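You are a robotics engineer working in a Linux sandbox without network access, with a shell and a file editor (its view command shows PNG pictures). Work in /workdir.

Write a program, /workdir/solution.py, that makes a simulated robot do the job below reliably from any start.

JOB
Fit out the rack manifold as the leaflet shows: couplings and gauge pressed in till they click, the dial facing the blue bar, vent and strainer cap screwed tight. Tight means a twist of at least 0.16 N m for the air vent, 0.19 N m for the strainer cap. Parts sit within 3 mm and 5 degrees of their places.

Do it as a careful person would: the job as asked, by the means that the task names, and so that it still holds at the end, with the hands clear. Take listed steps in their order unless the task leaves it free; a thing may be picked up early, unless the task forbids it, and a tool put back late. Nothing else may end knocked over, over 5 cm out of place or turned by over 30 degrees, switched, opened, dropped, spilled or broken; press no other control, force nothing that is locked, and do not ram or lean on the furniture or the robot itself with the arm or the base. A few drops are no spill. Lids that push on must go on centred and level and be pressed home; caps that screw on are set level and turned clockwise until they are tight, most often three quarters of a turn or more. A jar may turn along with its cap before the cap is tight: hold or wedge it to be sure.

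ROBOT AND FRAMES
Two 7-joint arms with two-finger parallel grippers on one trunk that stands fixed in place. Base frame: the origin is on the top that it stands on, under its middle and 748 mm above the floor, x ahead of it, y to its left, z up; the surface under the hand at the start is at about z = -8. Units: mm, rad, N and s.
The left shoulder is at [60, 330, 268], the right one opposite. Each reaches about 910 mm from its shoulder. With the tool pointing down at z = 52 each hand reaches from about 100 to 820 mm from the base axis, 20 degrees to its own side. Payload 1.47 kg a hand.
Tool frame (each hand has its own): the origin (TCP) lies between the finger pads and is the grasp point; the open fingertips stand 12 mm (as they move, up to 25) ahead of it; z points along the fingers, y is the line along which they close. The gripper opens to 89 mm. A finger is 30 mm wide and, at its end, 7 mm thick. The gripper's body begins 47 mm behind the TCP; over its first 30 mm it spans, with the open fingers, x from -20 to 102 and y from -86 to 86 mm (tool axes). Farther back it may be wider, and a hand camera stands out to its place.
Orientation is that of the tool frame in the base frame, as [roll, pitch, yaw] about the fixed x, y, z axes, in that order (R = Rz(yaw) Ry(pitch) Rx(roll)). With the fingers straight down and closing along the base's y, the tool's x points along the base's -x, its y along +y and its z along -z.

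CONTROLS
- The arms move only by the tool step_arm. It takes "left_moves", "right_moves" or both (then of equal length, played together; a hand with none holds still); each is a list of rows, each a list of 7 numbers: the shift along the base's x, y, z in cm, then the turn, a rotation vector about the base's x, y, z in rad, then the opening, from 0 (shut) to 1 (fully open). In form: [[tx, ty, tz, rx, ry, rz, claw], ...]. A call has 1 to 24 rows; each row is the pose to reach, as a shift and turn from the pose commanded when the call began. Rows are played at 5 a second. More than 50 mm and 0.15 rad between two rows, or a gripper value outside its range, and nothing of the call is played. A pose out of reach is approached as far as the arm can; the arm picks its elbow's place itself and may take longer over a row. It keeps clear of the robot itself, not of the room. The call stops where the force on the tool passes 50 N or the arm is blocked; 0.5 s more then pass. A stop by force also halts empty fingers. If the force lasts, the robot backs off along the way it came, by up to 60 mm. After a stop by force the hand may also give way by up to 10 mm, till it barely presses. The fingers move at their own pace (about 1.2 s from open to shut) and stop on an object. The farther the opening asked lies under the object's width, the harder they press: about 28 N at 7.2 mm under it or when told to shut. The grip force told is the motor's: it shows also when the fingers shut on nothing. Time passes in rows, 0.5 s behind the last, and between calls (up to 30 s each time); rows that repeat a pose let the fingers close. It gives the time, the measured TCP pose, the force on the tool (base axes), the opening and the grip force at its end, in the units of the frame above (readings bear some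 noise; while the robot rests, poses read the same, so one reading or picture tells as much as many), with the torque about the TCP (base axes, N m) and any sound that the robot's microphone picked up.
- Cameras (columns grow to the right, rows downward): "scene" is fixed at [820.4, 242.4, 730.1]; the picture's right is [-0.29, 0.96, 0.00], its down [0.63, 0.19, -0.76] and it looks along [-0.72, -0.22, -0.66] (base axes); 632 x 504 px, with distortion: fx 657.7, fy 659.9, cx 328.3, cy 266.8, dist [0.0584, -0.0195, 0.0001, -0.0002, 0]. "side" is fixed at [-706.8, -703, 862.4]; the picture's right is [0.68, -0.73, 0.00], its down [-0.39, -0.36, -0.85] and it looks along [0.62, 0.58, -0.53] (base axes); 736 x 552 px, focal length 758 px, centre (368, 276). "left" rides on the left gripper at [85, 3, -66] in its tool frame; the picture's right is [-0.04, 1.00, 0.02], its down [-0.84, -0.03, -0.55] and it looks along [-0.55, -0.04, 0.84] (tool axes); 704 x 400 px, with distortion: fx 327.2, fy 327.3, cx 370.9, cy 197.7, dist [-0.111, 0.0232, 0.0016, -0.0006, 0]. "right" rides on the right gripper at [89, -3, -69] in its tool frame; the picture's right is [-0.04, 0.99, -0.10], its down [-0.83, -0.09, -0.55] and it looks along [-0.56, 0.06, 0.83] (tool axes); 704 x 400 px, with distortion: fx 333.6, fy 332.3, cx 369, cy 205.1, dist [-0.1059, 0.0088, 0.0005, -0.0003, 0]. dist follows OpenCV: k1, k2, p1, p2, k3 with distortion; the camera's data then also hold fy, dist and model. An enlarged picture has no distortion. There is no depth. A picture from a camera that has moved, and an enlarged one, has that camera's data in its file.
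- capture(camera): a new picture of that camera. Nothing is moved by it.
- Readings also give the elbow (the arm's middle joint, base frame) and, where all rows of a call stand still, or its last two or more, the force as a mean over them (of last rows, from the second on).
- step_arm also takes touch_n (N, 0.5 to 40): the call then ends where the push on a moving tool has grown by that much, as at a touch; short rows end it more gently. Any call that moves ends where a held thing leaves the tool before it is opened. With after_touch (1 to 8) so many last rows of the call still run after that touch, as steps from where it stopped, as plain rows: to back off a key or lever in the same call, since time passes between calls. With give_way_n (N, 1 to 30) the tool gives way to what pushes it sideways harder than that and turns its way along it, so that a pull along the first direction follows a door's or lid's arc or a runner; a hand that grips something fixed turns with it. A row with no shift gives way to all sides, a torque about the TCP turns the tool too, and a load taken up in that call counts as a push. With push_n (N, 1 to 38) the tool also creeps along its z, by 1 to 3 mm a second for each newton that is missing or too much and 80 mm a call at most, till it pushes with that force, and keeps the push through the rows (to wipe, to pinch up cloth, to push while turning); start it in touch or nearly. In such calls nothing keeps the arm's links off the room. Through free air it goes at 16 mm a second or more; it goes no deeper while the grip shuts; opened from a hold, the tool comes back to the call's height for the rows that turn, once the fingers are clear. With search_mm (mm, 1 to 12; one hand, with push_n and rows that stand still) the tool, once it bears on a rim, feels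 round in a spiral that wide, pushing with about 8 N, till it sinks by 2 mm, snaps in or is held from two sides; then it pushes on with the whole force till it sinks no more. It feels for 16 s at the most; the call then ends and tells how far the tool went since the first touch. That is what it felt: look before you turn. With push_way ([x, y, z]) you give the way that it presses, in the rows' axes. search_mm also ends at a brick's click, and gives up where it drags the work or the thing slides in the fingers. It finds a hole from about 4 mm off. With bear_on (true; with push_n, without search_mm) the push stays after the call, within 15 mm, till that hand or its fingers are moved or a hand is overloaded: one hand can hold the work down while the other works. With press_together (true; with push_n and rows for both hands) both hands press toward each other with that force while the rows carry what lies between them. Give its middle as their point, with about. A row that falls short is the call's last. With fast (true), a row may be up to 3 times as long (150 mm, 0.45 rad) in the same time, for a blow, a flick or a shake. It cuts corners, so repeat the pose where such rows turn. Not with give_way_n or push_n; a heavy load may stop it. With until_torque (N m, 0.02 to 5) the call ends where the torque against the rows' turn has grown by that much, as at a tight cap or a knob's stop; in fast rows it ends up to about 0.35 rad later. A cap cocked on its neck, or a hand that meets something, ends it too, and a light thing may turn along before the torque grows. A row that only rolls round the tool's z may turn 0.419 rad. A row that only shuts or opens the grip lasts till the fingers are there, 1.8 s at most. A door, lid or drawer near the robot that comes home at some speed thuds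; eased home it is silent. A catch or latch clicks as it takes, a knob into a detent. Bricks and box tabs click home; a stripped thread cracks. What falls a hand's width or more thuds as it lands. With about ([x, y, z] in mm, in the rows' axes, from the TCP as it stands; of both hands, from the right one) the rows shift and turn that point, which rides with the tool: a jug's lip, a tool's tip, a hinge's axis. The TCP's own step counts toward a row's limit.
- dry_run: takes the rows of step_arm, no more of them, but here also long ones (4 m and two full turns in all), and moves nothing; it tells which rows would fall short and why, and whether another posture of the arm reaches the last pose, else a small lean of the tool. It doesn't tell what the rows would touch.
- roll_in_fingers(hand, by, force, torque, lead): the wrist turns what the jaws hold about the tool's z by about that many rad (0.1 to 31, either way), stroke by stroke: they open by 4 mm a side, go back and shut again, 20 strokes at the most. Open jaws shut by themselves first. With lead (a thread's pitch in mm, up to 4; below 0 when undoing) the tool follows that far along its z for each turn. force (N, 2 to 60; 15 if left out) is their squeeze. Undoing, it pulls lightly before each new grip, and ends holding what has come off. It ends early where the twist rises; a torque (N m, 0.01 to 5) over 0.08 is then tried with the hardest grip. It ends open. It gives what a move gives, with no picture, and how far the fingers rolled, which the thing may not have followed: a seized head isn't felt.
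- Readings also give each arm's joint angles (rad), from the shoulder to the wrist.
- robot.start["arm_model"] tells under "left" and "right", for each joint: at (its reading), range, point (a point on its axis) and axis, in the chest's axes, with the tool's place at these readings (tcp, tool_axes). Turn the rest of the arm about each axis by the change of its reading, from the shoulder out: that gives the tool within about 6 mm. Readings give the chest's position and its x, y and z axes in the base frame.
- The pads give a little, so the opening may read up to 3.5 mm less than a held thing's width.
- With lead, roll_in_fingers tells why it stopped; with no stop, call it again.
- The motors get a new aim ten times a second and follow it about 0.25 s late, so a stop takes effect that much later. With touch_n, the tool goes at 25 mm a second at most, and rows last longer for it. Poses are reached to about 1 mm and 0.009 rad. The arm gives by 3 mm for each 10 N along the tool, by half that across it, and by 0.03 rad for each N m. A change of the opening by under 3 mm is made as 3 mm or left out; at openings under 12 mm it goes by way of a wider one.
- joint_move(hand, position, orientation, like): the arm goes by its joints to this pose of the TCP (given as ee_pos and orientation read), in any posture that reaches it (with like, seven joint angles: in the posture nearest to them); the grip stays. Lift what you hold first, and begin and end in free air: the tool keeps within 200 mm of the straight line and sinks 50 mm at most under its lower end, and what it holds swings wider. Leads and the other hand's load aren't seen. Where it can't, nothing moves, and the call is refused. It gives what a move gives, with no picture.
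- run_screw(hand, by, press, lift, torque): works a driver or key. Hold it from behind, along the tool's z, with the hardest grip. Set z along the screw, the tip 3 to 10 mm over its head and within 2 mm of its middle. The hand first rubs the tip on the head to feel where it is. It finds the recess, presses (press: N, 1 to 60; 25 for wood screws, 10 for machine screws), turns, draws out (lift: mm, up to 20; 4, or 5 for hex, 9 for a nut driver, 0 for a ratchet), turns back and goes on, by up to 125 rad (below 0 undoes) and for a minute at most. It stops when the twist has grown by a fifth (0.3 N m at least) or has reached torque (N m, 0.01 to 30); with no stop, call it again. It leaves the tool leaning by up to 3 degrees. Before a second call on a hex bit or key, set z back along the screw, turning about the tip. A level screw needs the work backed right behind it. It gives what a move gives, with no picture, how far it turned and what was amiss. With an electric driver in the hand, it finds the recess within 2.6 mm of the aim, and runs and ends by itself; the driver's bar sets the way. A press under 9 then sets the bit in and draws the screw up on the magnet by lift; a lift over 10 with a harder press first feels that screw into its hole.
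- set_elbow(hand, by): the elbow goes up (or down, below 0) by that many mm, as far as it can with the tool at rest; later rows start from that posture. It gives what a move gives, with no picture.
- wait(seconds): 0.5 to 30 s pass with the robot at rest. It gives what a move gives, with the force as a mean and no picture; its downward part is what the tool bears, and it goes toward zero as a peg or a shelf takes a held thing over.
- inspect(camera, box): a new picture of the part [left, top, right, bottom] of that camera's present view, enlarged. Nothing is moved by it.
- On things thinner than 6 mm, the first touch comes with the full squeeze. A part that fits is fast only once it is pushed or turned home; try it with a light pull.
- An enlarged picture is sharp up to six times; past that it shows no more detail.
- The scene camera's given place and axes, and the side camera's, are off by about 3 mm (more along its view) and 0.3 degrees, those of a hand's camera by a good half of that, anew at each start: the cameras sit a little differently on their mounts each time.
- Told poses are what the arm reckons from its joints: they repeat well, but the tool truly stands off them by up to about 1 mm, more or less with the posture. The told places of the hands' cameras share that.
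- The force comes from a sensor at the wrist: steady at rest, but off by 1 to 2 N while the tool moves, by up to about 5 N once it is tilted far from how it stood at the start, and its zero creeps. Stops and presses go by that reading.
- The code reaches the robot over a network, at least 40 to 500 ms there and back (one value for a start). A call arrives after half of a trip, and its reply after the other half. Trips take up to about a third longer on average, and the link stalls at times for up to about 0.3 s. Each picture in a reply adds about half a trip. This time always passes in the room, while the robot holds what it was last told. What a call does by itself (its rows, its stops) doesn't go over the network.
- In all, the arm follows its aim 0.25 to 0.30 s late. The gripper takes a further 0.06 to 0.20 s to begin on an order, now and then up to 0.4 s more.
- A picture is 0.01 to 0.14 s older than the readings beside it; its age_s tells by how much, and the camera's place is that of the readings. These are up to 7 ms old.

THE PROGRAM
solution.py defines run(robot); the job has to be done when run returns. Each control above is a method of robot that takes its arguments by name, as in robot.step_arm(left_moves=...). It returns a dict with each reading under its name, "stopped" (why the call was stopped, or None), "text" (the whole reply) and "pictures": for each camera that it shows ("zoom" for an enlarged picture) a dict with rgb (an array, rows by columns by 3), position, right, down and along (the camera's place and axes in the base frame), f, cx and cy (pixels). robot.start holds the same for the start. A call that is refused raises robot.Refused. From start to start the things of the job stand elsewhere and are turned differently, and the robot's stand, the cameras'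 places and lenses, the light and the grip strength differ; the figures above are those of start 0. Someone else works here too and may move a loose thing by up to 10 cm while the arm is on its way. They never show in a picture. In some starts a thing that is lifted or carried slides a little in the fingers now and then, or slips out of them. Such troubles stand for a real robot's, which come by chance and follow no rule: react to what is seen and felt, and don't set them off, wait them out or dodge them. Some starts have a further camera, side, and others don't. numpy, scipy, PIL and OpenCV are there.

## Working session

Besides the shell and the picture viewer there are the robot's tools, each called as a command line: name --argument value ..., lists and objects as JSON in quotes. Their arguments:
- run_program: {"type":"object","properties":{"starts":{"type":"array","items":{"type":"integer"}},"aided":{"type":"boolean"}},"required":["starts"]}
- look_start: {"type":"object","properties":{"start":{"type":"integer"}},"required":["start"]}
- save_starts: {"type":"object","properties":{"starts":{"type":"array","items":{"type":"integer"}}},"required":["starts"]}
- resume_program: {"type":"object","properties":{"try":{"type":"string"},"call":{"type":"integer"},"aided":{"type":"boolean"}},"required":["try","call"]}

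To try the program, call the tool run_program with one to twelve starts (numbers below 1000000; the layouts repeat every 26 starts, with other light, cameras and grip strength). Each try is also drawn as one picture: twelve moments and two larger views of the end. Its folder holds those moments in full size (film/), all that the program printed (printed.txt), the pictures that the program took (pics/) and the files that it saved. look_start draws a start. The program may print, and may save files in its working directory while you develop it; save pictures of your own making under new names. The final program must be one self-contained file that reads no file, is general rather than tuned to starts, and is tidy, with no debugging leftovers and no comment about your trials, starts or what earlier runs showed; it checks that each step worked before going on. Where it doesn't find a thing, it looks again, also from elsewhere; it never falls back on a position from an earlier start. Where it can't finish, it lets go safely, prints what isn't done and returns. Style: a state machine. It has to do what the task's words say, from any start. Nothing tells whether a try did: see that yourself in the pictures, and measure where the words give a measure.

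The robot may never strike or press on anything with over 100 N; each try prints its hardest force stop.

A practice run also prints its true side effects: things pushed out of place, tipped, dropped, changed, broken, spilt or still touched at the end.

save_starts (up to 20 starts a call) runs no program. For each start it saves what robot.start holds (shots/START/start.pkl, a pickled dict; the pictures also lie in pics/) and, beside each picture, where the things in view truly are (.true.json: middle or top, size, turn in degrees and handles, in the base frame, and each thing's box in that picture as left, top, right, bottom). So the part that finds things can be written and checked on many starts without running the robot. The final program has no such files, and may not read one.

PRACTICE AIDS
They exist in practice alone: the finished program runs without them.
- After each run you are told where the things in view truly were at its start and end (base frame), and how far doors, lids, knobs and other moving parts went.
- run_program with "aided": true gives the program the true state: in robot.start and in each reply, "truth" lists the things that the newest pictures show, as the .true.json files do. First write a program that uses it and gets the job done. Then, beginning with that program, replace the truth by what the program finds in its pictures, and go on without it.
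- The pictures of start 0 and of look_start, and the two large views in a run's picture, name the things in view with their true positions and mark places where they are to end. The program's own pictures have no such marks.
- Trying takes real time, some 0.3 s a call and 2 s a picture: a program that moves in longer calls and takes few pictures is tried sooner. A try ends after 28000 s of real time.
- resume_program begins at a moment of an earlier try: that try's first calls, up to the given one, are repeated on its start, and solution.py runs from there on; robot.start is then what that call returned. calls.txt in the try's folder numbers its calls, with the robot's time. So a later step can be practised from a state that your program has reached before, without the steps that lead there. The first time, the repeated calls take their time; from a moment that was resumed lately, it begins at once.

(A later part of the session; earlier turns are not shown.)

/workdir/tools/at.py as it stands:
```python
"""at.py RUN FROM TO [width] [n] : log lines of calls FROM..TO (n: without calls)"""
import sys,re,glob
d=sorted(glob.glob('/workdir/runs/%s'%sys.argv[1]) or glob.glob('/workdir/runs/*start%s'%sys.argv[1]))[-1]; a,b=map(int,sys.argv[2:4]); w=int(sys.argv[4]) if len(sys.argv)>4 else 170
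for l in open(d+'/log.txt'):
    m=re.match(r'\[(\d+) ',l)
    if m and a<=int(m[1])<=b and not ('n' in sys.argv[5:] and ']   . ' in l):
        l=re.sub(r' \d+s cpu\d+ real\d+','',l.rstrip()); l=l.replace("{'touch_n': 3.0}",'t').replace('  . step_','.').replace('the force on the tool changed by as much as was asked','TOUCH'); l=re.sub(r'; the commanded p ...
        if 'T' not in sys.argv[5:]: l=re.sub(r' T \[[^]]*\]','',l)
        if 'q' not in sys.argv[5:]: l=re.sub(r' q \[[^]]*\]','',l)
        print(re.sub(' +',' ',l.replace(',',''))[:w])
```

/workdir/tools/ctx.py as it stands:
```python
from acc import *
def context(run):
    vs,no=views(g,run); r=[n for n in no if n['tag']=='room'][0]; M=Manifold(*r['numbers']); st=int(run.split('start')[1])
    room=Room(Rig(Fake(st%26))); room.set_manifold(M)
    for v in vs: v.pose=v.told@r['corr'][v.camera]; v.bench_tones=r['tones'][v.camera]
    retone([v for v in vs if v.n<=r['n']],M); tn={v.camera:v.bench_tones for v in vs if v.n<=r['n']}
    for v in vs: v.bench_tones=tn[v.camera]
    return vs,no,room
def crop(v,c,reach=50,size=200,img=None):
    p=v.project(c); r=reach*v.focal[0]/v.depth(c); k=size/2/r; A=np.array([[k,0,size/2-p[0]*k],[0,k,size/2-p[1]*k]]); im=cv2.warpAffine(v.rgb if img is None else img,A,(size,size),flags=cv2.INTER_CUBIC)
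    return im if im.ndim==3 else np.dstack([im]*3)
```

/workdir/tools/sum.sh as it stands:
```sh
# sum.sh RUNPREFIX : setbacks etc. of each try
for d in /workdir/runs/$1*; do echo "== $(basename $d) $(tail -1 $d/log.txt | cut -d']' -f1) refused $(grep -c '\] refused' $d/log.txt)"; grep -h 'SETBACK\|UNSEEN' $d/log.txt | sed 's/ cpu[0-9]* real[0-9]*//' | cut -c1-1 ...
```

run_program --starts '[270,271,272,273,274,275,276,277,278,279,280,281]'

```text
start 270: the program ran to its end; ended at 1193 s after 531 calls; force stops 0; side effects: none; picture: runs/049_start270/film.png
truly, at the start (base frame, mm): mesh strainer middle [351.0, -606.0, 18.0], turned -55.0 degrees; blue port coupling middle [436.0, -111.0, 5.0], turned 139.0 degrees; blue port coupling middle [434.0, 218.0, 5.0], turned -38.0 degrees; blue port coupling middle [164.0, 185.0, 5.0], turned 82.0 degrees; red port coupling middle [219.0, -166.0, 5.0], turned -113.0 degrees; red port coupling middle [259.0, 249.0, 5.0], turned -107.0 degrees; red port coupling middle [130.0, 71.0, 5.0], turned 179.0 degrees; strainer cap middle [444.0, -179.0, 6.0], turned -79.0 degrees; air vent middle [277.0, -602.0, 7.0], turned -35.0 degrees; push-in gauge middle [444.0, -439.0, 4.0], turned -171.0 degrees; manifold leaflet middle [610.0, -110.0, 133.0], turned -87.0 degrees
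truly, at the end (base frame, mm): mesh strainer middle [295.0, -211.0, 68.0], turned -4.0 degrees; blue port coupling middle [289.0, -139.0, 74.0], turned -175.0 degrees; blue port coupling middle [285.0, -86.0, 74.0], turned 98.0 degrees; blue port coupling middle [280.0, -33.0, 74.0], turned -155.0 degrees; red port coupling middle [353.0, -133.0, 74.0], turned -157.0 degrees; red port coupling middle [349.0, -81.0, 74.0], turned -156.0 degrees; red port coupling middle [344.0, -28.0, 74.0], turned -133.0 degrees; strainer cap middle [295.0, -211.0, 87.0], turned -15.0 degrees; air vent middle [302.0, -284.0, 76.0], turned -14.0 degrees; push-in gauge middle [363.0, -245.0, 86.0], turned -85.0 degrees

start 271: the program ran to its end; ended at 1251 s after 623 calls; force stops 1, the hardest at 50 N; side effects: none; picture: runs/049_start271/film.png
truly, at the start (base frame, mm): mesh strainer middle [198.0, -432.0, 24.0], turned 139.0 degrees; blue port coupling middle [290.0, -80.0, 27.0], turned 110.0 degrees; blue port coupling middle [44.0, 88.0, 11.0], turned 30.0 degrees; blue port coupling middle [404.0, -36.0, 11.0], turned -135.0 degrees; red port coupling middle [142.0, 91.0, 11.0], turned -85.0 degrees; red port coupling middle [122.0, -220.0, 11.0], turned -6.0 degrees; red port coupling middle [447.0, 92.0, 11.0], turned -146.0 degrees; strainer cap middle [83.0, -547.0, 12.0], turned 15.0 degrees; air vent middle [419.0, -349.0, 13.0], turned 34.0 degrees; push-in gauge middle [338.0, -423.0, 39.0], turned 5.0 degrees; manifold leaflet middle [572.0, -234.0, 127.0], turned -85.0 degrees; thread tape roll middle [592.0, 151.0, 7.0], turned -84.0 degrees; parts carton middle [582.0, 281.0, 44.0], turned -60.0 degrees
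truly, at the end (base frame, mm): mesh strainer middle [265.0, -282.0, 73.0], turned 96.0 degrees; blue port coupling middle [261.0, -159.0, 79.0], turned 112.0 degrees; blue port coupling middle [263.0, -211.0, 78.0], turned 13.0 degrees; blue port coupling middle [260.0, -107.0, 79.0], turned -178.0 degrees; red port coupling middle [323.0, -157.0, 80.0], turned -47.0 degrees; red port coupling middle [325.0, -209.0, 78.0], turned -57.0 degrees; red port coupling middle [322.0, -105.0, 78.0], turned 69.0 degrees; strainer cap middle [265.0, -282.0, 91.0], turned -73.0 degrees; air vent middle [267.0, -352.0, 80.0], turned 59.0 degrees; push-in gauge middle [329.0, -318.0, 90.0], turned -88.0 degrees

start 272: the program ran to its end; ended at 1082 s after 537 calls; force stops 0; side effects: none; picture: runs/049_start272/film.png
truly, at the start (base frame, mm): mesh strainer middle [452.0, -82.0, 17.0], turned 33.0 degrees; blue port coupling middle [92.0, 31.0, 4.0], turned -110.0 degrees; blue port coupling middle [186.0, -189.0, 4.0], turned -49.0 degrees; blue port coupling middle [194.0, -80.0, 4.0], turned 80.0 degrees; red port coupling middle [129.0, -115.0, 4.0], turned -92.0 degrees; red port coupling middle [253.0, 15.0, 4.0], turned 35.0 degrees; red port coupling middle [191.0, 278.0, 4.0], turned -123.0 degrees; strainer cap middle [509.0, -307.0, 5.0], turned -121.0 degrees; air vent middle [349.0, -496.0, 6.0], turned -158.0 degrees; push-in gauge middle [182.0, -279.0, 4.0], turned 30.0 degrees; manifold leaflet middle [637.0, -101.0, 129.0], turned -85.0 degrees; thread tape roll middle [596.0, 249.0, 1.0], turned -120.0 degrees
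truly, at the end (base frame, mm): mesh strainer middle [307.0, -220.0, 66.0], turned 18.0 degrees; blue port coupling middle [300.0, -151.0, 71.0], turned -61.0 degrees; blue port coupling middle [294.0, -100.0, 71.0], turned -169.0 degrees; blue port coupling middle [288.0, -49.0, 71.0], turned -155.0 degrees; red port coupling middle [349.0, -42.0, 72.0], turned 114.0 degrees; red port coupling middle [355.0, -93.0, 71.0], turned -54.0 degrees; red port coupling middle [361.0, -143.0, 71.0], turned -63.0 degrees; strainer cap middle [308.0, -220.0, 83.0], turned 8.0 degrees; air vent middle [316.0, -289.0, 73.0], turned -151.0 degrees; push-in gauge middle [374.0, -250.0, 83.0], turned -84.0 degrees

start 273: the program ran to its end; ended at 1166 s after 536 calls; force stops 3, the hardest at 50 N; side effects: none; picture: runs/049_start273/film.png
truly, at the start (base frame, mm): mesh strainer middle [244.0, 314.0, 20.0], turned -82.0 degrees; blue port coupling middle [205.0, 286.0, 7.0], turned 142.0 degrees; blue port coupling middle [585.0, 239.0, 7.0], turned 81.0 degrees; blue port coupling middle [360.0, 411.0, 7.0], turned 171.0 degrees; red port coupling middle [308.0, 349.0, 7.0], turned 103.0 degrees; red port coupling middle [525.0, 466.0, 7.0], turned 31.0 degrees; red port coupling middle [484.0, 621.0, 7.0], turned 160.0 degrees; strainer cap middle [112.0, -148.0, 8.0], turned 137.0 degrees; air vent middle [17.0, 120.0, 9.0], turned -130.0 degrees; push-in gauge middle [178.0, 213.0, 6.0], turned 17.0 degrees; manifold leaflet middle [559.0, 20.0, 126.0], turned -140.0 degrees
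truly, at the end (base frame, mm): mesh strainer middle [304.0, 182.0, 69.0], turned -85.0 degrees; blue port coupling middle [356.0, 229.0, 74.0], turned 176.0 degrees; blue port coupling middle [395.0, 263.0, 74.0], turned -163.0 degrees; blue port coupling middle [434.0, 297.0, 75.0], turned 67.0 degrees; red port coupling middle [437.0, 217.0, 75.0], turned -115.0 degrees; red port coupling middle [398.0, 182.0, 75.0], turned -117.0 degrees; red port coupling middle [476.0, 251.0, 74.0], turned 59.0 degrees; strainer cap middle [303.0, 182.0, 87.0], turned -65.0 degrees; air vent middle [250.0, 135.0, 77.0], turned -79.0 degrees; push-in gauge middle [317.0, 110.0, 87.0], turned -138.0 degrees

start 274: the program ran to its end; ended at 1145 s after 580 calls; force stops 0; side effects: none; picture: runs/049_start274/film.png
truly, at the start (base frame, mm): mesh strainer middle [126.0, -523.0, 20.0], turned -22.0 degrees; blue port coupling middle [319.0, 237.0, 6.0], turned 52.0 degrees; blue port coupling middle [184.0, -156.0, 6.0], turned 26.0 degrees; blue port coupling middle [209.0, 89.0, 6.0], turned 177.0 degrees; red port coupling middle [400.0, -36.0, 6.0], turned -159.0 degrees; red port coupling middle [498.0, 108.0, 6.0], turned -170.0 degrees; red port coupling middle [395.0, -222.0, 6.0], turned 177.0 degrees; strainer cap middle [463.0, -524.0, 7.0], turned 44.0 degrees; air vent middle [397.0, -401.0, 9.0], turned -27.0 degrees; push-in gauge middle [186.0, -259.0, 6.0], turned -37.0 degrees; manifold leaflet middle [565.0, -203.0, 129.0], turned -96.0 degrees; thread tape roll middle [720.0, 82.0, 3.0], turned -46.0 degrees
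truly, at the end (base frame, mm): blue port coupling middle [272.0, -194.0, 76.0], turned -5.0 degrees; blue port coupling middle [283.0, -89.0, 76.0], turned -166.0 degrees; blue port coupling middle [277.0, -142.0, 76.0], turned 85.0 degrees; red port coupling middle [346.0, -95.0, 76.0], turned 37.0 degrees; red port coupling middle [341.0, -148.0, 76.0], turned -163.0 degrees; red port coupling middle [336.0, -201.0, 76.0], turned 175.0 degrees; strainer cap middle [265.0, -267.0, 89.0], turned -24.0 degrees; air vent middle [258.0, -339.0, 78.0], turned 67.0 degrees; push-in gauge middle [326.0, -312.0, 88.0], turned -95.0 degrees

start 275: the program ran to its end; ended at 1196 s after 586 calls; force stops 1, the hardest at 50 N; side effects: none; picture: runs/049_start275/film.png
truly, at the start (base frame, mm): mesh strainer middle [169.0, -222.0, 23.0], turned -40.0 degrees; blue port coupling middle [538.0, -4.0, 10.0], turned 25.0 degrees; blue port coupling middle [397.0, -79.0, 27.0], turned -122.0 degrees; blue port coupling middle [426.0, 61.0, 10.0], turned -44.0 degrees; red port coupling middle [182.0, 91.0, 10.0], turned 46.0 degrees; red port coupling middle [195.0, 244.0, 10.0], turned 37.0 degrees; red port coupling middle [460.0, -43.0, 10.0], turned 45.0 degrees; strainer cap middle [208.0, -297.0, 11.0], turned 39.0 degrees; air vent middle [429.0, -283.0, 12.0], turned 84.0 degrees; push-in gauge middle [443.0, -163.0, 9.0], turned -124.0 degrees; manifold leaflet middle [616.0, -285.0, 123.0], turned -89.0 degrees; thread tape roll middle [692.0, 199.0, 6.0], turned -79.0 degrees; parts carton middle [636.0, 317.0, 40.0], turned -51.0 degrees
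truly, at the end (base frame, mm): mesh strainer middle [291.0, -259.0, 74.0], turned -9.0 degrees; blue port coupling middle [293.0, -132.0, 80.0], turned 173.0 degrees; blue port coupling middle [292.0, -186.0, 80.0], turned -146.0 degrees; blue port coupling middle [294.0, -79.0, 80.0], turned 110.0 degrees; red port coupling middle [358.0, -133.0, 80.0], turned -136.0 degrees; red port coupling middle [357.0, -187.0, 80.0], turned 0.0 degrees; red port coupling middle [358.0, -79.0, 81.0], turned 22.0 degrees; strainer cap middle [291.0, -259.0, 93.0], turned -139.0 degrees; air vent middle [290.0, -333.0, 82.0], turned -67.0 degrees; push-in gauge middle [356.0, -300.0, 92.0], turned -90.0 degrees

start 276: the program ran to its end; ended at 1619 s after 678 calls; force stops 1, the hardest at 50 N; side effects: none; picture: runs/049_start276/film.png
truly, at the start (base frame, mm): mesh strainer middle [355.0, -315.0, 24.0], turned 60.0 degrees; blue port coupling middle [351.0, 114.0, 10.0], turned 167.0 degrees; blue port coupling middle [166.0, -253.0, 10.0], turned -29.0 degrees; blue port coupling middle [343.0, -35.0, 10.0], turned -146.0 degrees; red port coupling middle [257.0, 78.0, 10.0], turned -149.0 degrees; red port coupling middle [435.0, -79.0, 10.0], turned -58.0 degrees; red port coupling middle [229.0, -180.0, 10.0], turned 145.0 degrees; strainer cap middle [705.0, -353.0, 11.0], turned -141.0 degrees; air vent middle [751.0, -428.0, 12.0], turned -55.0 degrees; push-in gauge middle [572.0, -604.0, 10.0], turned 108.0 degrees; manifold leaflet middle [612.0, -20.0, 129.0], turned -50.0 degrees
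truly, at the end (base frame, mm): mesh strainer middle [430.0, -276.0, 76.0], turned 83.0 degrees; blue port coupling middle [339.0, -186.0, 81.0], turned -56.0 degrees; blue port coupling middle [299.0, -147.0, 81.0], turned 115.0 degrees; blue port coupling middle [377.0, -224.0, 81.0], turned 59.0 degrees; red port coupling middle [346.0, -101.0, 81.0], turned 56.0 degrees; red port coupling middle [385.0, -140.0, 81.0], turned -22.0 degrees; red port coupling middle [424.0, -178.0, 81.0], turned -161.0 degrees; strainer cap middle [430.0, -277.0, 95.0], turned 29.0 degrees; air vent middle [483.0, -330.0, 83.0], turned -100.0 degrees; push-in gauge middle [505.0, -258.0, 94.0], turned -44.0 degrees

start 277: the program ran to its end; ended at 1322 s after 643 calls; force stops 0; side effects: none; picture: runs/049_start277/film.png
truly, at the start (base frame, mm): mesh strainer middle [155.0, -577.0, 16.0], turned -96.0 degrees; blue port coupling middle [360.0, -281.0, 2.0], turned -111.0 degrees; blue port coupling middle [425.0, 136.0, 2.0], turned 152.0 degrees; blue port coupling middle [220.0, -128.0, 2.0], turned -156.0 degrees; red port coupling middle [377.0, -190.0, 2.0], turned -53.0 degrees; red port coupling middle [192.0, -1.0, 2.0], turned 46.0 degrees; red port coupling middle [431.0, -61.0, 2.0], turned 158.0 degrees; strainer cap middle [167.0, -354.0, 3.0], turned -16.0 degrees; air vent middle [72.0, -469.0, 4.0], turned -114.0 degrees; push-in gauge middle [388.0, -446.0, 1.0], turned -23.0 degrees; thread tape roll middle [618.0, 24.0, -1.0], turned -102.0 degrees; parts carton middle [607.0, 182.0, 34.0], turned -107.0 degrees; manifold leaflet middle [590.0, -336.0, 120.0], turned -97.0 degrees
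truly, at the end (base frame, mm): mesh strainer middle [258.0, -374.0, 67.0], turned -73.0 degrees; blue port coupling middle [256.0, -245.0, 73.0], turned 1.0 degrees; blue port coupling middle [256.0, -190.0, 73.0], turned 68.0 degrees; blue port coupling middle [257.0, -299.0, 74.0], turned -40.0 degrees; red port coupling middle [323.0, -299.0, 73.0], turned 36.0 degrees; red port coupling middle [322.0, -244.0, 73.0], turned 158.0 degrees; red port coupling middle [322.0, -190.0, 73.0], turned 24.0 degrees; strainer cap middle [258.0, -374.0, 86.0], turned -37.0 degrees; air vent middle [259.0, -449.0, 75.0], turned -105.0 degrees; push-in gauge middle [324.0, -413.0, 86.0], turned -90.0 degrees

start 278: the program ran to its end; ended at 1174 s after 547 calls; force stops 0; side effects: none; picture: runs/049_start278/film.png
truly, at the start (base frame, mm): mesh strainer middle [381.0, 84.0, 19.0], turned -79.0 degrees; blue port coupling middle [226.0, 99.0, 6.0], turned 107.0 degrees; blue port coupling middle [669.0, 536.0, 6.0], turned 122.0 degrees; blue port coupling middle [558.0, 320.0, 6.0], turned 109.0 degrees; red port coupling middle [557.0, 618.0, 6.0], turned -159.0 degrees; red port coupling middle [510.0, 216.0, 6.0], turned -93.0 degrees; red port coupling middle [282.0, 317.0, 6.0], turned -150.0 degrees; strainer cap middle [686.0, 377.0, 7.0], turned 0.0 degrees; air vent middle [134.0, 60.0, 9.0], turned 106.0 degrees; push-in gauge middle [187.0, 259.0, 6.0], turned -34.0 degrees; manifold leaflet middle [593.0, 83.0, 134.0], turned -130.0 degrees
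truly, at the end (base frame, mm): mesh strainer middle [322.0, 226.0, 68.0], turned -73.0 degrees; blue port coupling middle [399.0, 320.0, 74.0], turned 53.0 degrees; blue port coupling middle [432.0, 360.0, 74.0], turned 33.0 degrees; blue port coupling middle [367.0, 280.0, 74.0], turned 119.0 degrees; red port coupling middle [448.0, 281.0, 74.0], turned -110.0 degrees; red port coupling middle [480.0, 321.0, 74.0], turned 30.0 degrees; red port coupling middle [415.0, 241.0, 74.0], turned -111.0 degrees; strainer cap middle [322.0, 225.0, 86.0], turned -161.0 degrees; air vent middle [278.0, 171.0, 76.0], turned 24.0 degrees; push-in gauge middle [347.0, 157.0, 86.0], turned -129.0 degrees

start 279: the program ran to its end; ended at 1260 s after 583 calls; force stops 0; side effects: none; picture: runs/049_start279/film.png
truly, at the start (base frame, mm): mesh strainer middle [247.0, 339.0, 23.0], turned 57.0 degrees; blue port coupling middle [624.0, 621.0, 10.0], turned 87.0 degrees; blue port coupling middle [612.0, 300.0, 10.0], turned -48.0 degrees; blue port coupling middle [544.0, 209.0, 10.0], turned 24.0 degrees; red port coupling middle [377.0, 517.0, 10.0], turned -103.0 degrees; red port coupling middle [468.0, 403.0, 10.0], turned 152.0 degrees; red port coupling middle [502.0, 483.0, 10.0], turned -176.0 degrees; strainer cap middle [76.0, -63.0, 11.0], turned 37.0 degrees; air vent middle [54.0, 96.0, 12.0], turned 40.0 degrees; push-in gauge middle [340.0, 405.0, 9.0], turned 113.0 degrees; manifold leaflet middle [615.0, 58.0, 127.0], turned -147.0 degrees
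truly, at the end (base frame, mm): mesh strainer middle [320.0, 224.0, 74.0], turned 74.0 degrees; blue port coupling middle [458.0, 340.0, 80.0], turned 84.0 degrees; blue port coupling middle [376.0, 271.0, 80.0], turned -121.0 degrees; blue port coupling middle [417.0, 305.0, 80.0], turned 131.0 degrees; red port coupling middle [499.0, 290.0, 80.0], turned 58.0 degrees; red port coupling middle [417.0, 222.0, 80.0], turned -86.0 degrees; red port coupling middle [458.0, 257.0, 80.0], turned -95.0 degrees; strainer cap middle [320.0, 224.0, 93.0], turned -154.0 degrees; air vent middle [264.0, 177.0, 82.0], turned 59.0 degrees; push-in gauge middle [332.0, 149.0, 92.0], turned -140.0 degrees

start 280: the program ran to its end; ended at 1214 s after 609 calls; force stops 0; side effects: none; picture: runs/049_start280/film.png
truly, at the start (base frame, mm): mesh strainer middle [202.0, 251.0, 24.0], turned 53.0 degrees; blue port coupling middle [619.0, 259.0, 11.0], turned -126.0 degrees; blue port coupling middle [262.0, 389.0, 11.0], turned 152.0 degrees; blue port coupling middle [454.0, 148.0, 11.0], turned -65.0 degrees; red port coupling middle [350.0, 416.0, 11.0], turned 52.0 degrees; red port coupling middle [756.0, 446.0, 11.0], turned 125.0 degrees; red port coupling middle [750.0, 326.0, 11.0], turned 118.0 degrees; strainer cap middle [330.0, 321.0, 12.0], turned -121.0 degrees; air vent middle [39.0, 202.0, 13.0], turned 9.0 degrees; push-in gauge middle [353.0, 69.0, 10.0], turned -81.0 degrees; manifold leaflet middle [614.0, 54.0, 141.0], turned -138.0 degrees
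truly, at the end (base frame, mm): mesh strainer middle [312.0, 190.0, 73.0], turned 51.0 degrees; blue port coupling middle [441.0, 305.0, 78.0], turned 40.0 degrees; blue port coupling middle [402.0, 271.0, 78.0], turned 42.0 degrees; blue port coupling middle [364.0, 236.0, 78.0], turned -104.0 degrees; red port coupling middle [483.0, 259.0, 78.0], turned -96.0 degrees; red port coupling middle [444.0, 225.0, 78.0], turned -115.0 degrees; red port coupling middle [406.0, 190.0, 78.0], turned -131.0 degrees; strainer cap middle [312.0, 189.0, 90.0], turned 168.0 degrees; air vent middle [260.0, 142.0, 80.0], turned -19.0 degrees; push-in gauge middle [326.0, 118.0, 90.0], turned -138.0 degrees

start 281: the program ran to its end; ended at 1310 s after 618 calls; force stops 0; side effects: none; picture: runs/049_start281/film.png
truly, at the start (base frame, mm): mesh strainer middle [501.0, -308.0, 19.0], turned 79.0 degrees; blue port coupling middle [350.0, 71.0, 5.0], turned -133.0 degrees; blue port coupling middle [85.0, 139.0, 5.0], turned -82.0 degrees; blue port coupling middle [158.0, -236.0, 5.0], turned 45.0 degrees; red port coupling middle [428.0, -355.0, 5.0], turned -141.0 degrees; red port coupling middle [250.0, 145.0, 5.0], turned -102.0 degrees; red port coupling middle [364.0, 1.0, 5.0], turned -160.0 degrees; strainer cap middle [258.0, -190.0, 6.0], turned -121.0 degrees; air vent middle [463.0, -178.0, 7.0], turned 175.0 degrees; push-in gauge middle [412.0, -105.0, 5.0], turned -114.0 degrees; manifold leaflet middle [640.0, -60.0, 122.0], turned -53.0 degrees; thread tape roll middle [443.0, 287.0, 1.0], turned -88.0 degrees
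truly, at the end (base frame, mm): mesh strainer middle [365.0, -236.0, 69.0], turned 73.0 degrees; blue port coupling middle [251.0, -97.0, 75.0], turned 174.0 degrees; blue port coupling middle [319.0, -179.0, 75.0], turned 30.0 degrees; blue port coupling middle [285.0, -138.0, 75.0], turned 55.0 degrees; red port coupling middle [368.0, -139.0, 75.0], turned 27.0 degrees; red port coupling middle [335.0, -97.0, 75.0], turned -5.0 degrees; red port coupling middle [301.0, -56.0, 75.0], turned -164.0 degrees; strainer cap middle [365.0, -236.0, 88.0], turned 28.0 degrees; air vent middle [412.0, -292.0, 77.0], turned 129.0 degrees; push-in gauge middle [440.0, -225.0, 87.0], turned -50.0 degrees
```

```bash
cd /workdir && sh tools/sum.sh 049; ls runs/049_start271 | head -20; grep -n 'STATE insert red 2' runs/049_start271/log.txt; awk '/STATE insert red 2/,/STATE choose red 2/' runs/049_start271/log.txt | sed 's/ cpu[0-9]* real[0-9]*//; s/ q \[[^]]*\]//; s/ T \[[^]]*\]//' | cut -c1-200
```

```text
== 049_start270 [531 1193s cpu88 real1050 refused 0
== 049_start271 [623 1251s cpu101 real1114 refused 0
[274 536s] UNSEEN
[551 1107s] SETBACK Setback the gauge sits 6 mm off in the fingers
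== 049_start272 [537 1082s cpu92 real990 refused 0
== 049_start273 [536 1166s cpu97 real1082 refused 0
[270 562s] UNSEEN
[270 562s] SETBACK Misplaced the blue coupling is not where it was
== 049_start274 [580 1145s cpu98 real1058 refused 0
== 049_start275 [586 1196s cpu130 real1129 refused 0
[104 242s] SETBACK Misplaced the left jaws read 11 mm instead of 24 mm
== 049_start276 [678 1619s cpu178 real1378 refused 0
[202 471s] SETBACK Setback the left arm was stopped: stopped (left hand): the held thing left the tool; the commanded pose is now 
[239 566s] SETBACK Setback the left arm fell short of its pose
[252 600s] SETBACK Setback the left arm was stopped on its way
[343 818s] SETBACK Setback the left arm was stopped on its way
== 049_start277 [643 1322s cpu158 real1229 refused 0
[233 473s] SETBACK Misplaced the left hand met something on its way down
[324 648s] SETBACK Setback the right arm was stopped on its way
== 049_start278 [546 1174s cpu93 real1056 refused 1
== 049_start279 [583 1260s cpu120 real1158 refused 0
[357 703s] SETBACK Misplaced no hand can get at the strainer cap
== 049_start280 [609 1214s cpu105 real1123 refused 0
== 049_start281 [618 1310s cpu115 real1163 refused 0
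[535 1147s] UNSEEN
calls.txt
dbg.pkl
film
film.png
log.txt
pics
printed.txt
solution.py
166:[126 276s cpu56 real438] STATE insert red 2
[126 276s] STATE insert red 2
[127 280s]   . joint r  [298.5, -64.2, 185.8] F [1.7, 1.6, -1.6] w 22.3 28.2  
[128 281s]   . joint r  [336.6, -170.2, 166.5] F [1.6, 1.5, -2.1] w 22.3 28.0  
[129 281s] HELD slip 0.0 red coupling [ 322.89 -157.23  154.08]
[130 284s]   . step_ r {'touch_n': 3.0} [337.8, -169.3, 123.1] F [1.7, 1.0, -2.1] w 22.3 27.9  
[131 286s]   . step_ r {'touch_n': 3.0} [337.7, -170.3, 111.2] F [1.6, 1.4, -2.0] w 22.3 27.8  
[132 286s] HELD slip -0.8 red coupling [ 323.96 -157.35   98.8 ]
[133 289s]   . step_ r {'touch_n': 3.0} [337.3, -170.0, 102.5] F [2.2, 1.0, -2.2] w 22.3 28.3 stopped in row 11 (right hand): the force on the tool changed by as much as was asked; the commanded pose 
[133 289s] SET red coupling depth 6.66 short 5.93 [ 0.18 -0.21  5.95]
[134 290s]   . step_ r  [337.2, -170.2, 101.8] F [1.3, 2.1, 1.3] w 22.3 27.7  
[134 290s] SINK 5.25 [-0.3  0.7  3.3] [ 0.08 -0.41]
[135 292s]   . step_ r  [337.3, -170.2, 101.6] F [1.7, 1.3, 2.4] w 22.3 28.1  
[135 292s] SINK 5.05 [ 0.1 -0.1  4.4] [ 0.18 -0.41]
[136 293s]   . step_ r  [337.3, -170.2, 101.6] F [1.6, 1.1, 2.2] w 22.3 27.9  
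[136 293s] SINK 5.05 [ 0.  -0.3  4.2] [ 0.18 -0.41]
[137 294s]   . step_ r  [337.4, -170.1, 101.0] F [1.5, 0.8, 4.2] w 22.3 28.2  
[137 294s] SINK 4.45 [-0.1 -0.6  6.2] [ 0.28 -0.31]
[138 295s]   . step_ r  [336.9, -170.2, 100.8] F [2.1, 2.0, 5.3] w 22.3 27.8  
[138 295s] SINK 4.25 [0.5 0.6 7.3] [-0.22 -0.41]
[139 297s]   . step_ r  [337.1, -170.3, 100.3] F [0.9, 1.7, 7.3] w 22.3 28.3  
[139 297s] SINK 3.75 [-0.7  0.3  9.3] [-0.02 -0.51]
[140 298s]   . step_ r  [336.9, -170.0, 98.5] F [2.7, 3.0, 3.4] w 22.3 28.1  
[140 298s] SINK 1.95 [1.1 1.6 5.4] [-0.22 -0.21]
[141 299s]   . step_ r  [336.8, -170.2, 97.8] F [2.1, 2.2, 7.1] w 22.3 28.3  
[141 299s] SINK 1.25 [0.5 0.8 9.1] [-0.32 -0.41]
[142 300s]   . step_ r  [336.8, -170.2, 97.0] F [0.2, 1.3, 11.3] w 22.3 27.7  
[142 300s] SINK 0.45 [-1.4 -0.1 13.3] [-0.32 -0.41]
[142 300s] ENTERED 0 0 0.45
[143 302s]   . step_ r  [336.7, -170.1, 97.0] F [1.9, 1.4, 9.8] w 22.3 28.1  
[143 302s] PUSH 14 97.0 [ 0.3  0.  11.8] False
[144 303s]   . step_ r  [336.6, -169.9, 96.7] F [1.4, 1.0, 14.9] w 22.3 28.0  
[144 303s] PUSH 18 96.7 [-0.2 -0.4 16.9] False
[145 304s]   . step_ r  [336.5, -170.2, 96.5] F [2.6, 2.9, 17.9] w 22.3 27.2  
[145 304s] PUSH 22 96.5 [ 1.   1.5 19.9] False
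[146 305s]   . step_ r  [337.0, -170.0, 95.7] F [1.3, 1.4, 21.1] w 22.3 27.5  
[146 305s] PUSH 25 95.7 [-0.3  0.  23.1] False
[147 306s]   . step_ r  [336.3, -169.9, 93.2] F [2.9, 4.2, 12.8] w 22.3 27.7  
[147 306s] PUSH 26 93.2 [ 1.3  2.8 14.8] False
[148 308s]   . step_ r  [336.4, -169.9, 93.2] F [2.0, 0.8, 12.7] w 22.3 27.9  {'heard': 'snap'}
[149 309s]   . step_ r  [336.5, -169.9, 93.1] F [1.5, 0.7, 2.7] w 22.3 28.3  
[150 310s]   . step_ r  [336.4, -169.9, 93.1] F [1.8, 1.0, -1.1] w 22.3 27.9  
[150 310s] STATE leave_in_port red 2
[151 312s]   . step_ r  [336.4, -169.9, 93.1] F [1.6, 1.0, -1.3] w 25.7 0.0  
[152 313s]   . step_ r  [336.4, -169.9, 93.0] F [1.7, 1.0, -1.2] w 32.9 0.0  
[153 315s]   . step_ r  [336.1, -170.1, 167.4] F [1.8, 0.8, -1.4] w 32.9 0.2  
[153 315s] STATE fasten red 2
[153 315s] STATE step_done red 2
[153 315s] STATE choose red 2
```

```bash
cd /workdir && for n in 273 271 275 276; do echo == $n; grep -B3 -A2 'passed\|50 N\|overload' runs/049_start$n/log.txt | sed 's/ cpu[0-9]* real[0-9]*//; s/ q \[[^]]*\]//' | cut -c1-230 | head -22; done
```

```text
== 273
[108 254s] PUSH 26.0 130.4 [ 0.4 -0.3 26.3] False
[109 256s]   . step_ l  [476.4, 250.7, 130.3] F [0.2, -0.7, 27.7] T [-0.05, -0.01, 0.0] w 0.0 22.0  
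[109 256s] PUSH 30.0 130.3 [ 0.4 -0.8 27.8] False
[110 257s]   . step_ l  [475.2, 250.9, 126.4] F [-0.5, 0.5, 0.9] T [-0.06, 0.01, 0.0] w 0.0 22.5 stopped in row 3 (left hand): the force on the tool passed its limit at 50 N (the readings are from after the stop); the commanded {'
[110 257s] PUSH 34.0 126.4 [-0.3  0.4  1. ] True
[111 259s]   . step_ l  [475.3, 250.9, 126.4] F [1.2, -0.8, 12.1] T [-0.08, -0.07, 0.02] w 0.0 21.4  
--
[262 546s] PUSH 22.0 131.1 [-0.4  0.3 22. ] False
[263 548s]   . step_ r  [395.8, 262.8, 131.1] F [0.0, 0.1, 25.3] T [0.1, 0.02, -0.01] w 0.0 22.0  
[263 548s] PUSH 26.0 131.1 [-0.3  0.1 25. ] False
[264 549s]   . step_ r  [395.6, 262.3, 127.2] F [0.5, -0.4, 0.9] T [0.04, 0.02, 0.0] w 0.0 22.2 stopped in row 4 (right hand): the force on the tool passed its limit at 50 N (the readings are from after the stop); the commande {'h
[264 549s] PUSH 30.0 127.2 [ 0.2 -0.4  0.6] True
[265 552s]   . step_ r  [395.7, 262.3, 127.1] F [0.5, -0.3, 14.7] T [0.11, 0.02, 0.02] w 0.0 22.1  
--
[313 642s] PUSH 22.0 131.0 [-0.5 -0.2 22.3] False
[314 643s]   . step_ r  [356.0, 228.1, 130.9] F [0.2, 0.1, 25.5] T [0.08, 0.03, 0.0] w 0.0 21.6  
[314 643s] PUSH 26.0 130.9 [-0.1  0.5 25.4] False
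[315 645s]   . step_ r  [355.2, 227.2, 127.3] F [-0.1, -1.0, 1.2] T [0.03, 0.05, 0.01] w 0.0 21.4 stopped in row 4 (right hand): the force on the tool passed its limit at 50 N (the readings are from after the stop); the commande {
[315 645s] PUSH 30.0 127.3 [-0.4 -0.6  1.1] True
[316 647s]   . step_ r  [355.5, 227.6, 127.2] F [0.4, -1.7, 14.8] T [0.04, -0.03, 0.02] w 0.0 22.5  
== 271
[381 725s] PUSH 22.0 134.2 [-0.3  0.4 21.7] False
[382 726s]   . step_ l  [262.2, -210.5, 134.1] F [0.8, -0.1, 25.7] T [-0.03, -0.02, 0.0] w 0.0 21.9  
[382 726s] PUSH 26.0 134.1 [ 0.1 -0.5 25. ] False
[383 727s]   . step_ l  [262.8, -209.6, 130.4] F [0.2, 0.6, 0.6] T [-0.12, 0.04, 0.01] w 0.0 21.7 stopped in row 3 (left hand): the force on the tool passed its limit at 50 N (the readings are from after the stop); the commanded {
[383 727s] PUSH 30.0 130.4 [-0.5  0.2 -0.1] True
[384 729s]   . step_ l  [262.9, -209.9, 130.3] F [1.3, -2.0, 13.8] T [-0.09, 0.03, 0.01] w 0.0 22.1  
== 275
[319 632s] PUSH 22.0 136.5 [ 0.2  0.4 23.2] False
[320 634s]   . step_ l  [293.5, -131.4, 136.5] F [-0.1, -1.1, 24.0] T [-0.13, -0.07, 0.0] w 0.0 21.8  
[320 634s] PUSH 26.0 136.5 [ 0.  -1.2 24. ] False
[321 635s]   . step_ l  [292.6, -130.5, 132.7] F [-0.9, 0.9, 0.8] T [-0.04, -0.07, -0.03] w 0.0 22.7 stopped in row 3 (left hand): the force on the tool passed its limit at 50 N (the readings are from after the stop); the commande
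[321 635s] PUSH 30.0 132.7 [-0.8  0.8  0.8] True
[322 637s]   . step_ l  [292.9, -130.7, 132.6] F [0.4, -1.1, 13.5] T [-0.1, -0.08, -0.02] w 0.0 22.4  
== 276
[410 979s] PUSH 22.0 139.0 [-0.2  0.6 21.7] False
[411 980s]   . step_ l  [339.7, -185.5, 138.7] F [-1.0, 0.1, 27.2] T [-0.05, 0.03, 0.01] w 0.0 22.0  
[411 980s] PUSH 26.0 138.7 [-0.5  0.1 26.4] False
[412 982s]   . step_ l  [338.6, -184.2, 135.0] F [-0.8, 0.7, 1.2] T [-0.01, -0.04, 0.01] w 0.0 22.4 stopped in row 4 (left hand): the force on the tool passed its limit at 50 N (the readings are from after the stop); the commanded
[412 982s] PUSH 30.0 135.0 [-0.3  0.7  0.4] True
[413 984s]   . step_ l  [339.5, -184.9, 134.8] F [-0.7, -0.1, 13.7] T [-0.07, -0.05, 0.01] w 0.0 22.4  
```

```bash
cd /workdir && grep -h 'SETBACK\|PLAN strainer cap\|STRAY\|ODD\|TRUE strainer cap\|HEMMED' runs/049_start279/log.txt | sed 's/ cpu[0-9]* real[0-9]*//' | cut -c1-170; echo; python3 tools/at.py 049_start277 224 240 150 | cut -c1-170; echo;  python3 tools/at.py 049_start276 232 243 150 | cut -c1-170
```

```text
[58 146s] HEMMED strainer cap [ 531.82 -227.94   11.02] [inf inf]
[357 703s] ODD 11 [-17.54 -19.7 ]
[357 703s] ODD 5 [-16.82 -20.48]
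[357 703s] ODD 0 [-18.08 -20.88]
[357 703s] ODD 11 [-17.54 -19.7 ]
[357 703s] ODD 5 [-16.82 -20.48]
[357 703s] ODD 0 [-18.08 -20.88]
[357 703s] ODD 11 [-17.54 -19.7 ]
[357 703s] ODD 5 [-16.82 -20.48]
[357 703s] ODD 0 [-18.08 -20.88]
[357 703s] SETBACK Misplaced no hand can get at the strainer cap
[379 747s] STRAY strainer cap [ 77.21 -62.12   7.44] [-0.  -0.1  1. ] True [0.72] 3.63
[379 747s] PLAN strainer cap [ 76.66 -62.29  11.02] standing left cap cost 2.75 z [ 0.18 -0.44 -0.88] x [-0.34  0.81 -0.48] open 61.49
[384 770s] TRUE strainer cap [ 75.98 -61.58  11.02]

[224] . l [255.8 -190.1 126.6] F [0.7 -1.1 14.8] w 0.0 21.7
[225] . l [255.6 -190.3 126.6] F [0.2 -0.9 2.6] w 0.0 21.9
[225] PRESSED -0.56
[226] . l [255.6 -189.5 182.9] F [0.0 -0.3 -0.1] w 0.0 22.5
[226] STATE step_done blue 1
[226] STATE choose blue 1
[226] PLAN blue coupling [ 359.51 -280.78 2.24] lying left blue 2 cost 5.74 z [-0.43 -0.1 -0.9 ] x [ 0.88 0.2 -0.44] open 31.84
[226] STATE pick blue 2
[227] . l [255.7 -189.6 182.6] F [-0.1 -0.1 -0.1] w 31.9 0.0
[228] . joint l [377.1 -250.9 211.8] F [0.2 -0.2 -0.1] w 31.9 0.1
[229] . joint l [377.4 -251.8 92.1] F [-0.4 0.0 -0.2] w 31.9 0.1
[230] TRUE blue coupling [ 362.11 -280.11 2.24]
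[231] . l [377.5 -248.2 92.2] F [0.3 -0.6 -0.1] w 31.9 0.1
[232] . l t [376.6 -249.4 75.7] F [0.5 0.0 0.2] w 31.9 0.1 5: TOUCH 
[233] . l t [376.5 -249.4 75.7] F [0.4 -0.1 0.5] w 31.9 0.1 3: TOUCH 
[233] SETBACK Misplaced the left hand met something on its way down
[233] STATE recover blue 2
[234] . l [376.5 -249.4 75.8] F [0.3 -0.2 0.4] w 31.9 0.1
[235] . l [376.3 -249.3 91.6] F [0.2 -0.1 -0.5] w 31.9 0.0
[235] STATE find blue 2
[236] . joint l [387.0 -256.1 218.7] F [0.1 -0.1 0.1] w 31.9 0.0
[238] . joint l [387.0 -255.8 268.4] F [0.1 -0.4 -0.2] w 31.9 0.0
[239] . joint l [339.8 -323.5 144.4] F [0.0 0.1 0.1] w 31.9 0.1

[232] CREDIBLE 1.46 0.95 -23.38
[232] STRAY blue coupling [291.88 -74.96 9.36] [0.67 0.75 0.01] True [0.97] 0.55
[232] STATE choose blue 1
[232] PLAN blue coupling [ 166.18 -252.77 9.89] lying left blue 1 cost 9.0 z [-0.98 -0.22 0. ] x [0. 0. 1.] open 40.87
[232] STATE pick blue 1
[233] . l [323.8 -63.1 156.0] F [-0.3 0.4 -0.4] w 41.2 0.1
[234] . joint l [170.0 -250.6 99.1] F [-0.6 0.4 -0.2] w 41.2 0.1
[235] TRUE blue coupling [ 165.72 -252.96 9.89]
[236] . l [169.2 -251.0 99.2] F [-0.2 0.4 -0.5] w 41.2 0.1
[237] . l t [170.0 -249.6 42.5] F [-0.3 0.0 -0.1] w 41.2 0.1
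[238] . l t [169.2 -250.6 31.3] F [-0.4 -0.2 -0.3] w 41.2 0.2
[239] . l t [169.5 -250.9 30.4] F [-0.6 0.0 -0.2] w 41.2 0.0 {'left hand out of reach approached as far as the arm can': "row 5 (row 5: the arm would 
[239] SETBACK Setback the left arm fell short of its pose
[239] STATE recover blue 1
[240] . l [169.5 -250.8 30.4] F [-0.4 0.0 -0.2] w 41.2 0.1
[241] . l [170.1 -250.1 98.1] F [0.2 0.6 -0.5] w 41.2 0.0
[241] STATE choose blue 1
[241] PLAN blue coupling [ 165.72 -252.96 9.89] lying left None cost 4.11 z [-0.94 -0.34 0. ] x [-0.34 0.94 0. ] open 76.01
[241] STATE pick blue 1
[242] . joint l [135.7 -76.0 428.2] F [-0.6 0.1 -0.3] w 41.2 0.1
[243] . joint l [135.8 -75.6 427.6] F [-0.5 0.1 0.1] w 41.2 0.1
```

```bash
cd /workdir && cat tools/rep.py | head -40; ls runs/049_start279/pics | head -30 | tr '\n' ' '
```

```text
"""room and rig as they were at a call of a run"""
import sys; sys.path.insert(0,'/workdir/tools')
from ctx import *
import re,pickle
def state(run,n):
    d=sorted(glob.glob('/workdir/runs/*%s'%run))[-1]; no=pickle.load(open(d+'/dbg.pkl','rb'))['notes']; c=[x for x in no if x['tag']=='check' and x['n']<=n][-1]
    st=int(d.split('start')[1]); rig=Rig(Fake(st%26)); r=Room(rig); K=list(dict.fromkeys(STEPS.values()))
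    r.set_manifold(Manifold(*c['numbers'])); r.bare=np.unpackbits(c['bare'])[:r.bare.size].reshape(r.bare.shape)>0
    for b in c['leaflet']: B=Box.__new__(Box); B.__dict__.update(b); r.leaflet.append(B)
    r.loose=[Part(K[k],r.manifold.scale,p) for k,p in c['loose']]; r.in_ports={k:Part(STEPS[k],r.manifold.scale,p) for k,p in c['ports'].items()}; r.map_unknown()
    for l in open(d+'/log.txt'):
        m=re.match(r'\[(\d+) .*?\]   \. (\S+) (\S) .* w (\S+) \S+ q \[(.*?)\]',l)
        if m and int(m[1])<=n:
            h=HANDS[m[3]=='r']; q=np.array(m[5].split(),float); T=rig.arms[h].chain(q[None])[2][0]
            rig.readings.update({h+'_joint angles':q,h+'_width':float(m[4]),h+'_ee_pos':T[:3,3],h+'_orientation':roll_pitch_yaw(T)}); rig.aim[h]=T; rig.jaws[h]=float(m[4])
    return rig,r
000_left.json 000_left.png 000_right.json 000_right.png 000_scene.json 000_scene.png 000_side.json 000_side.png 003_scene.json 003_scene.png 004_right.json 004_right.png 005_left.json 005_left.png 006_side.json 006_side.png 011_right.json 011_right.png 021_left.json 021_left.png 023_left.json 023_left.png 026_left.json 026_left.png 028_left.json 028_left.png 031_left.json 031_left.png 033_left.json 033_left.png 
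```

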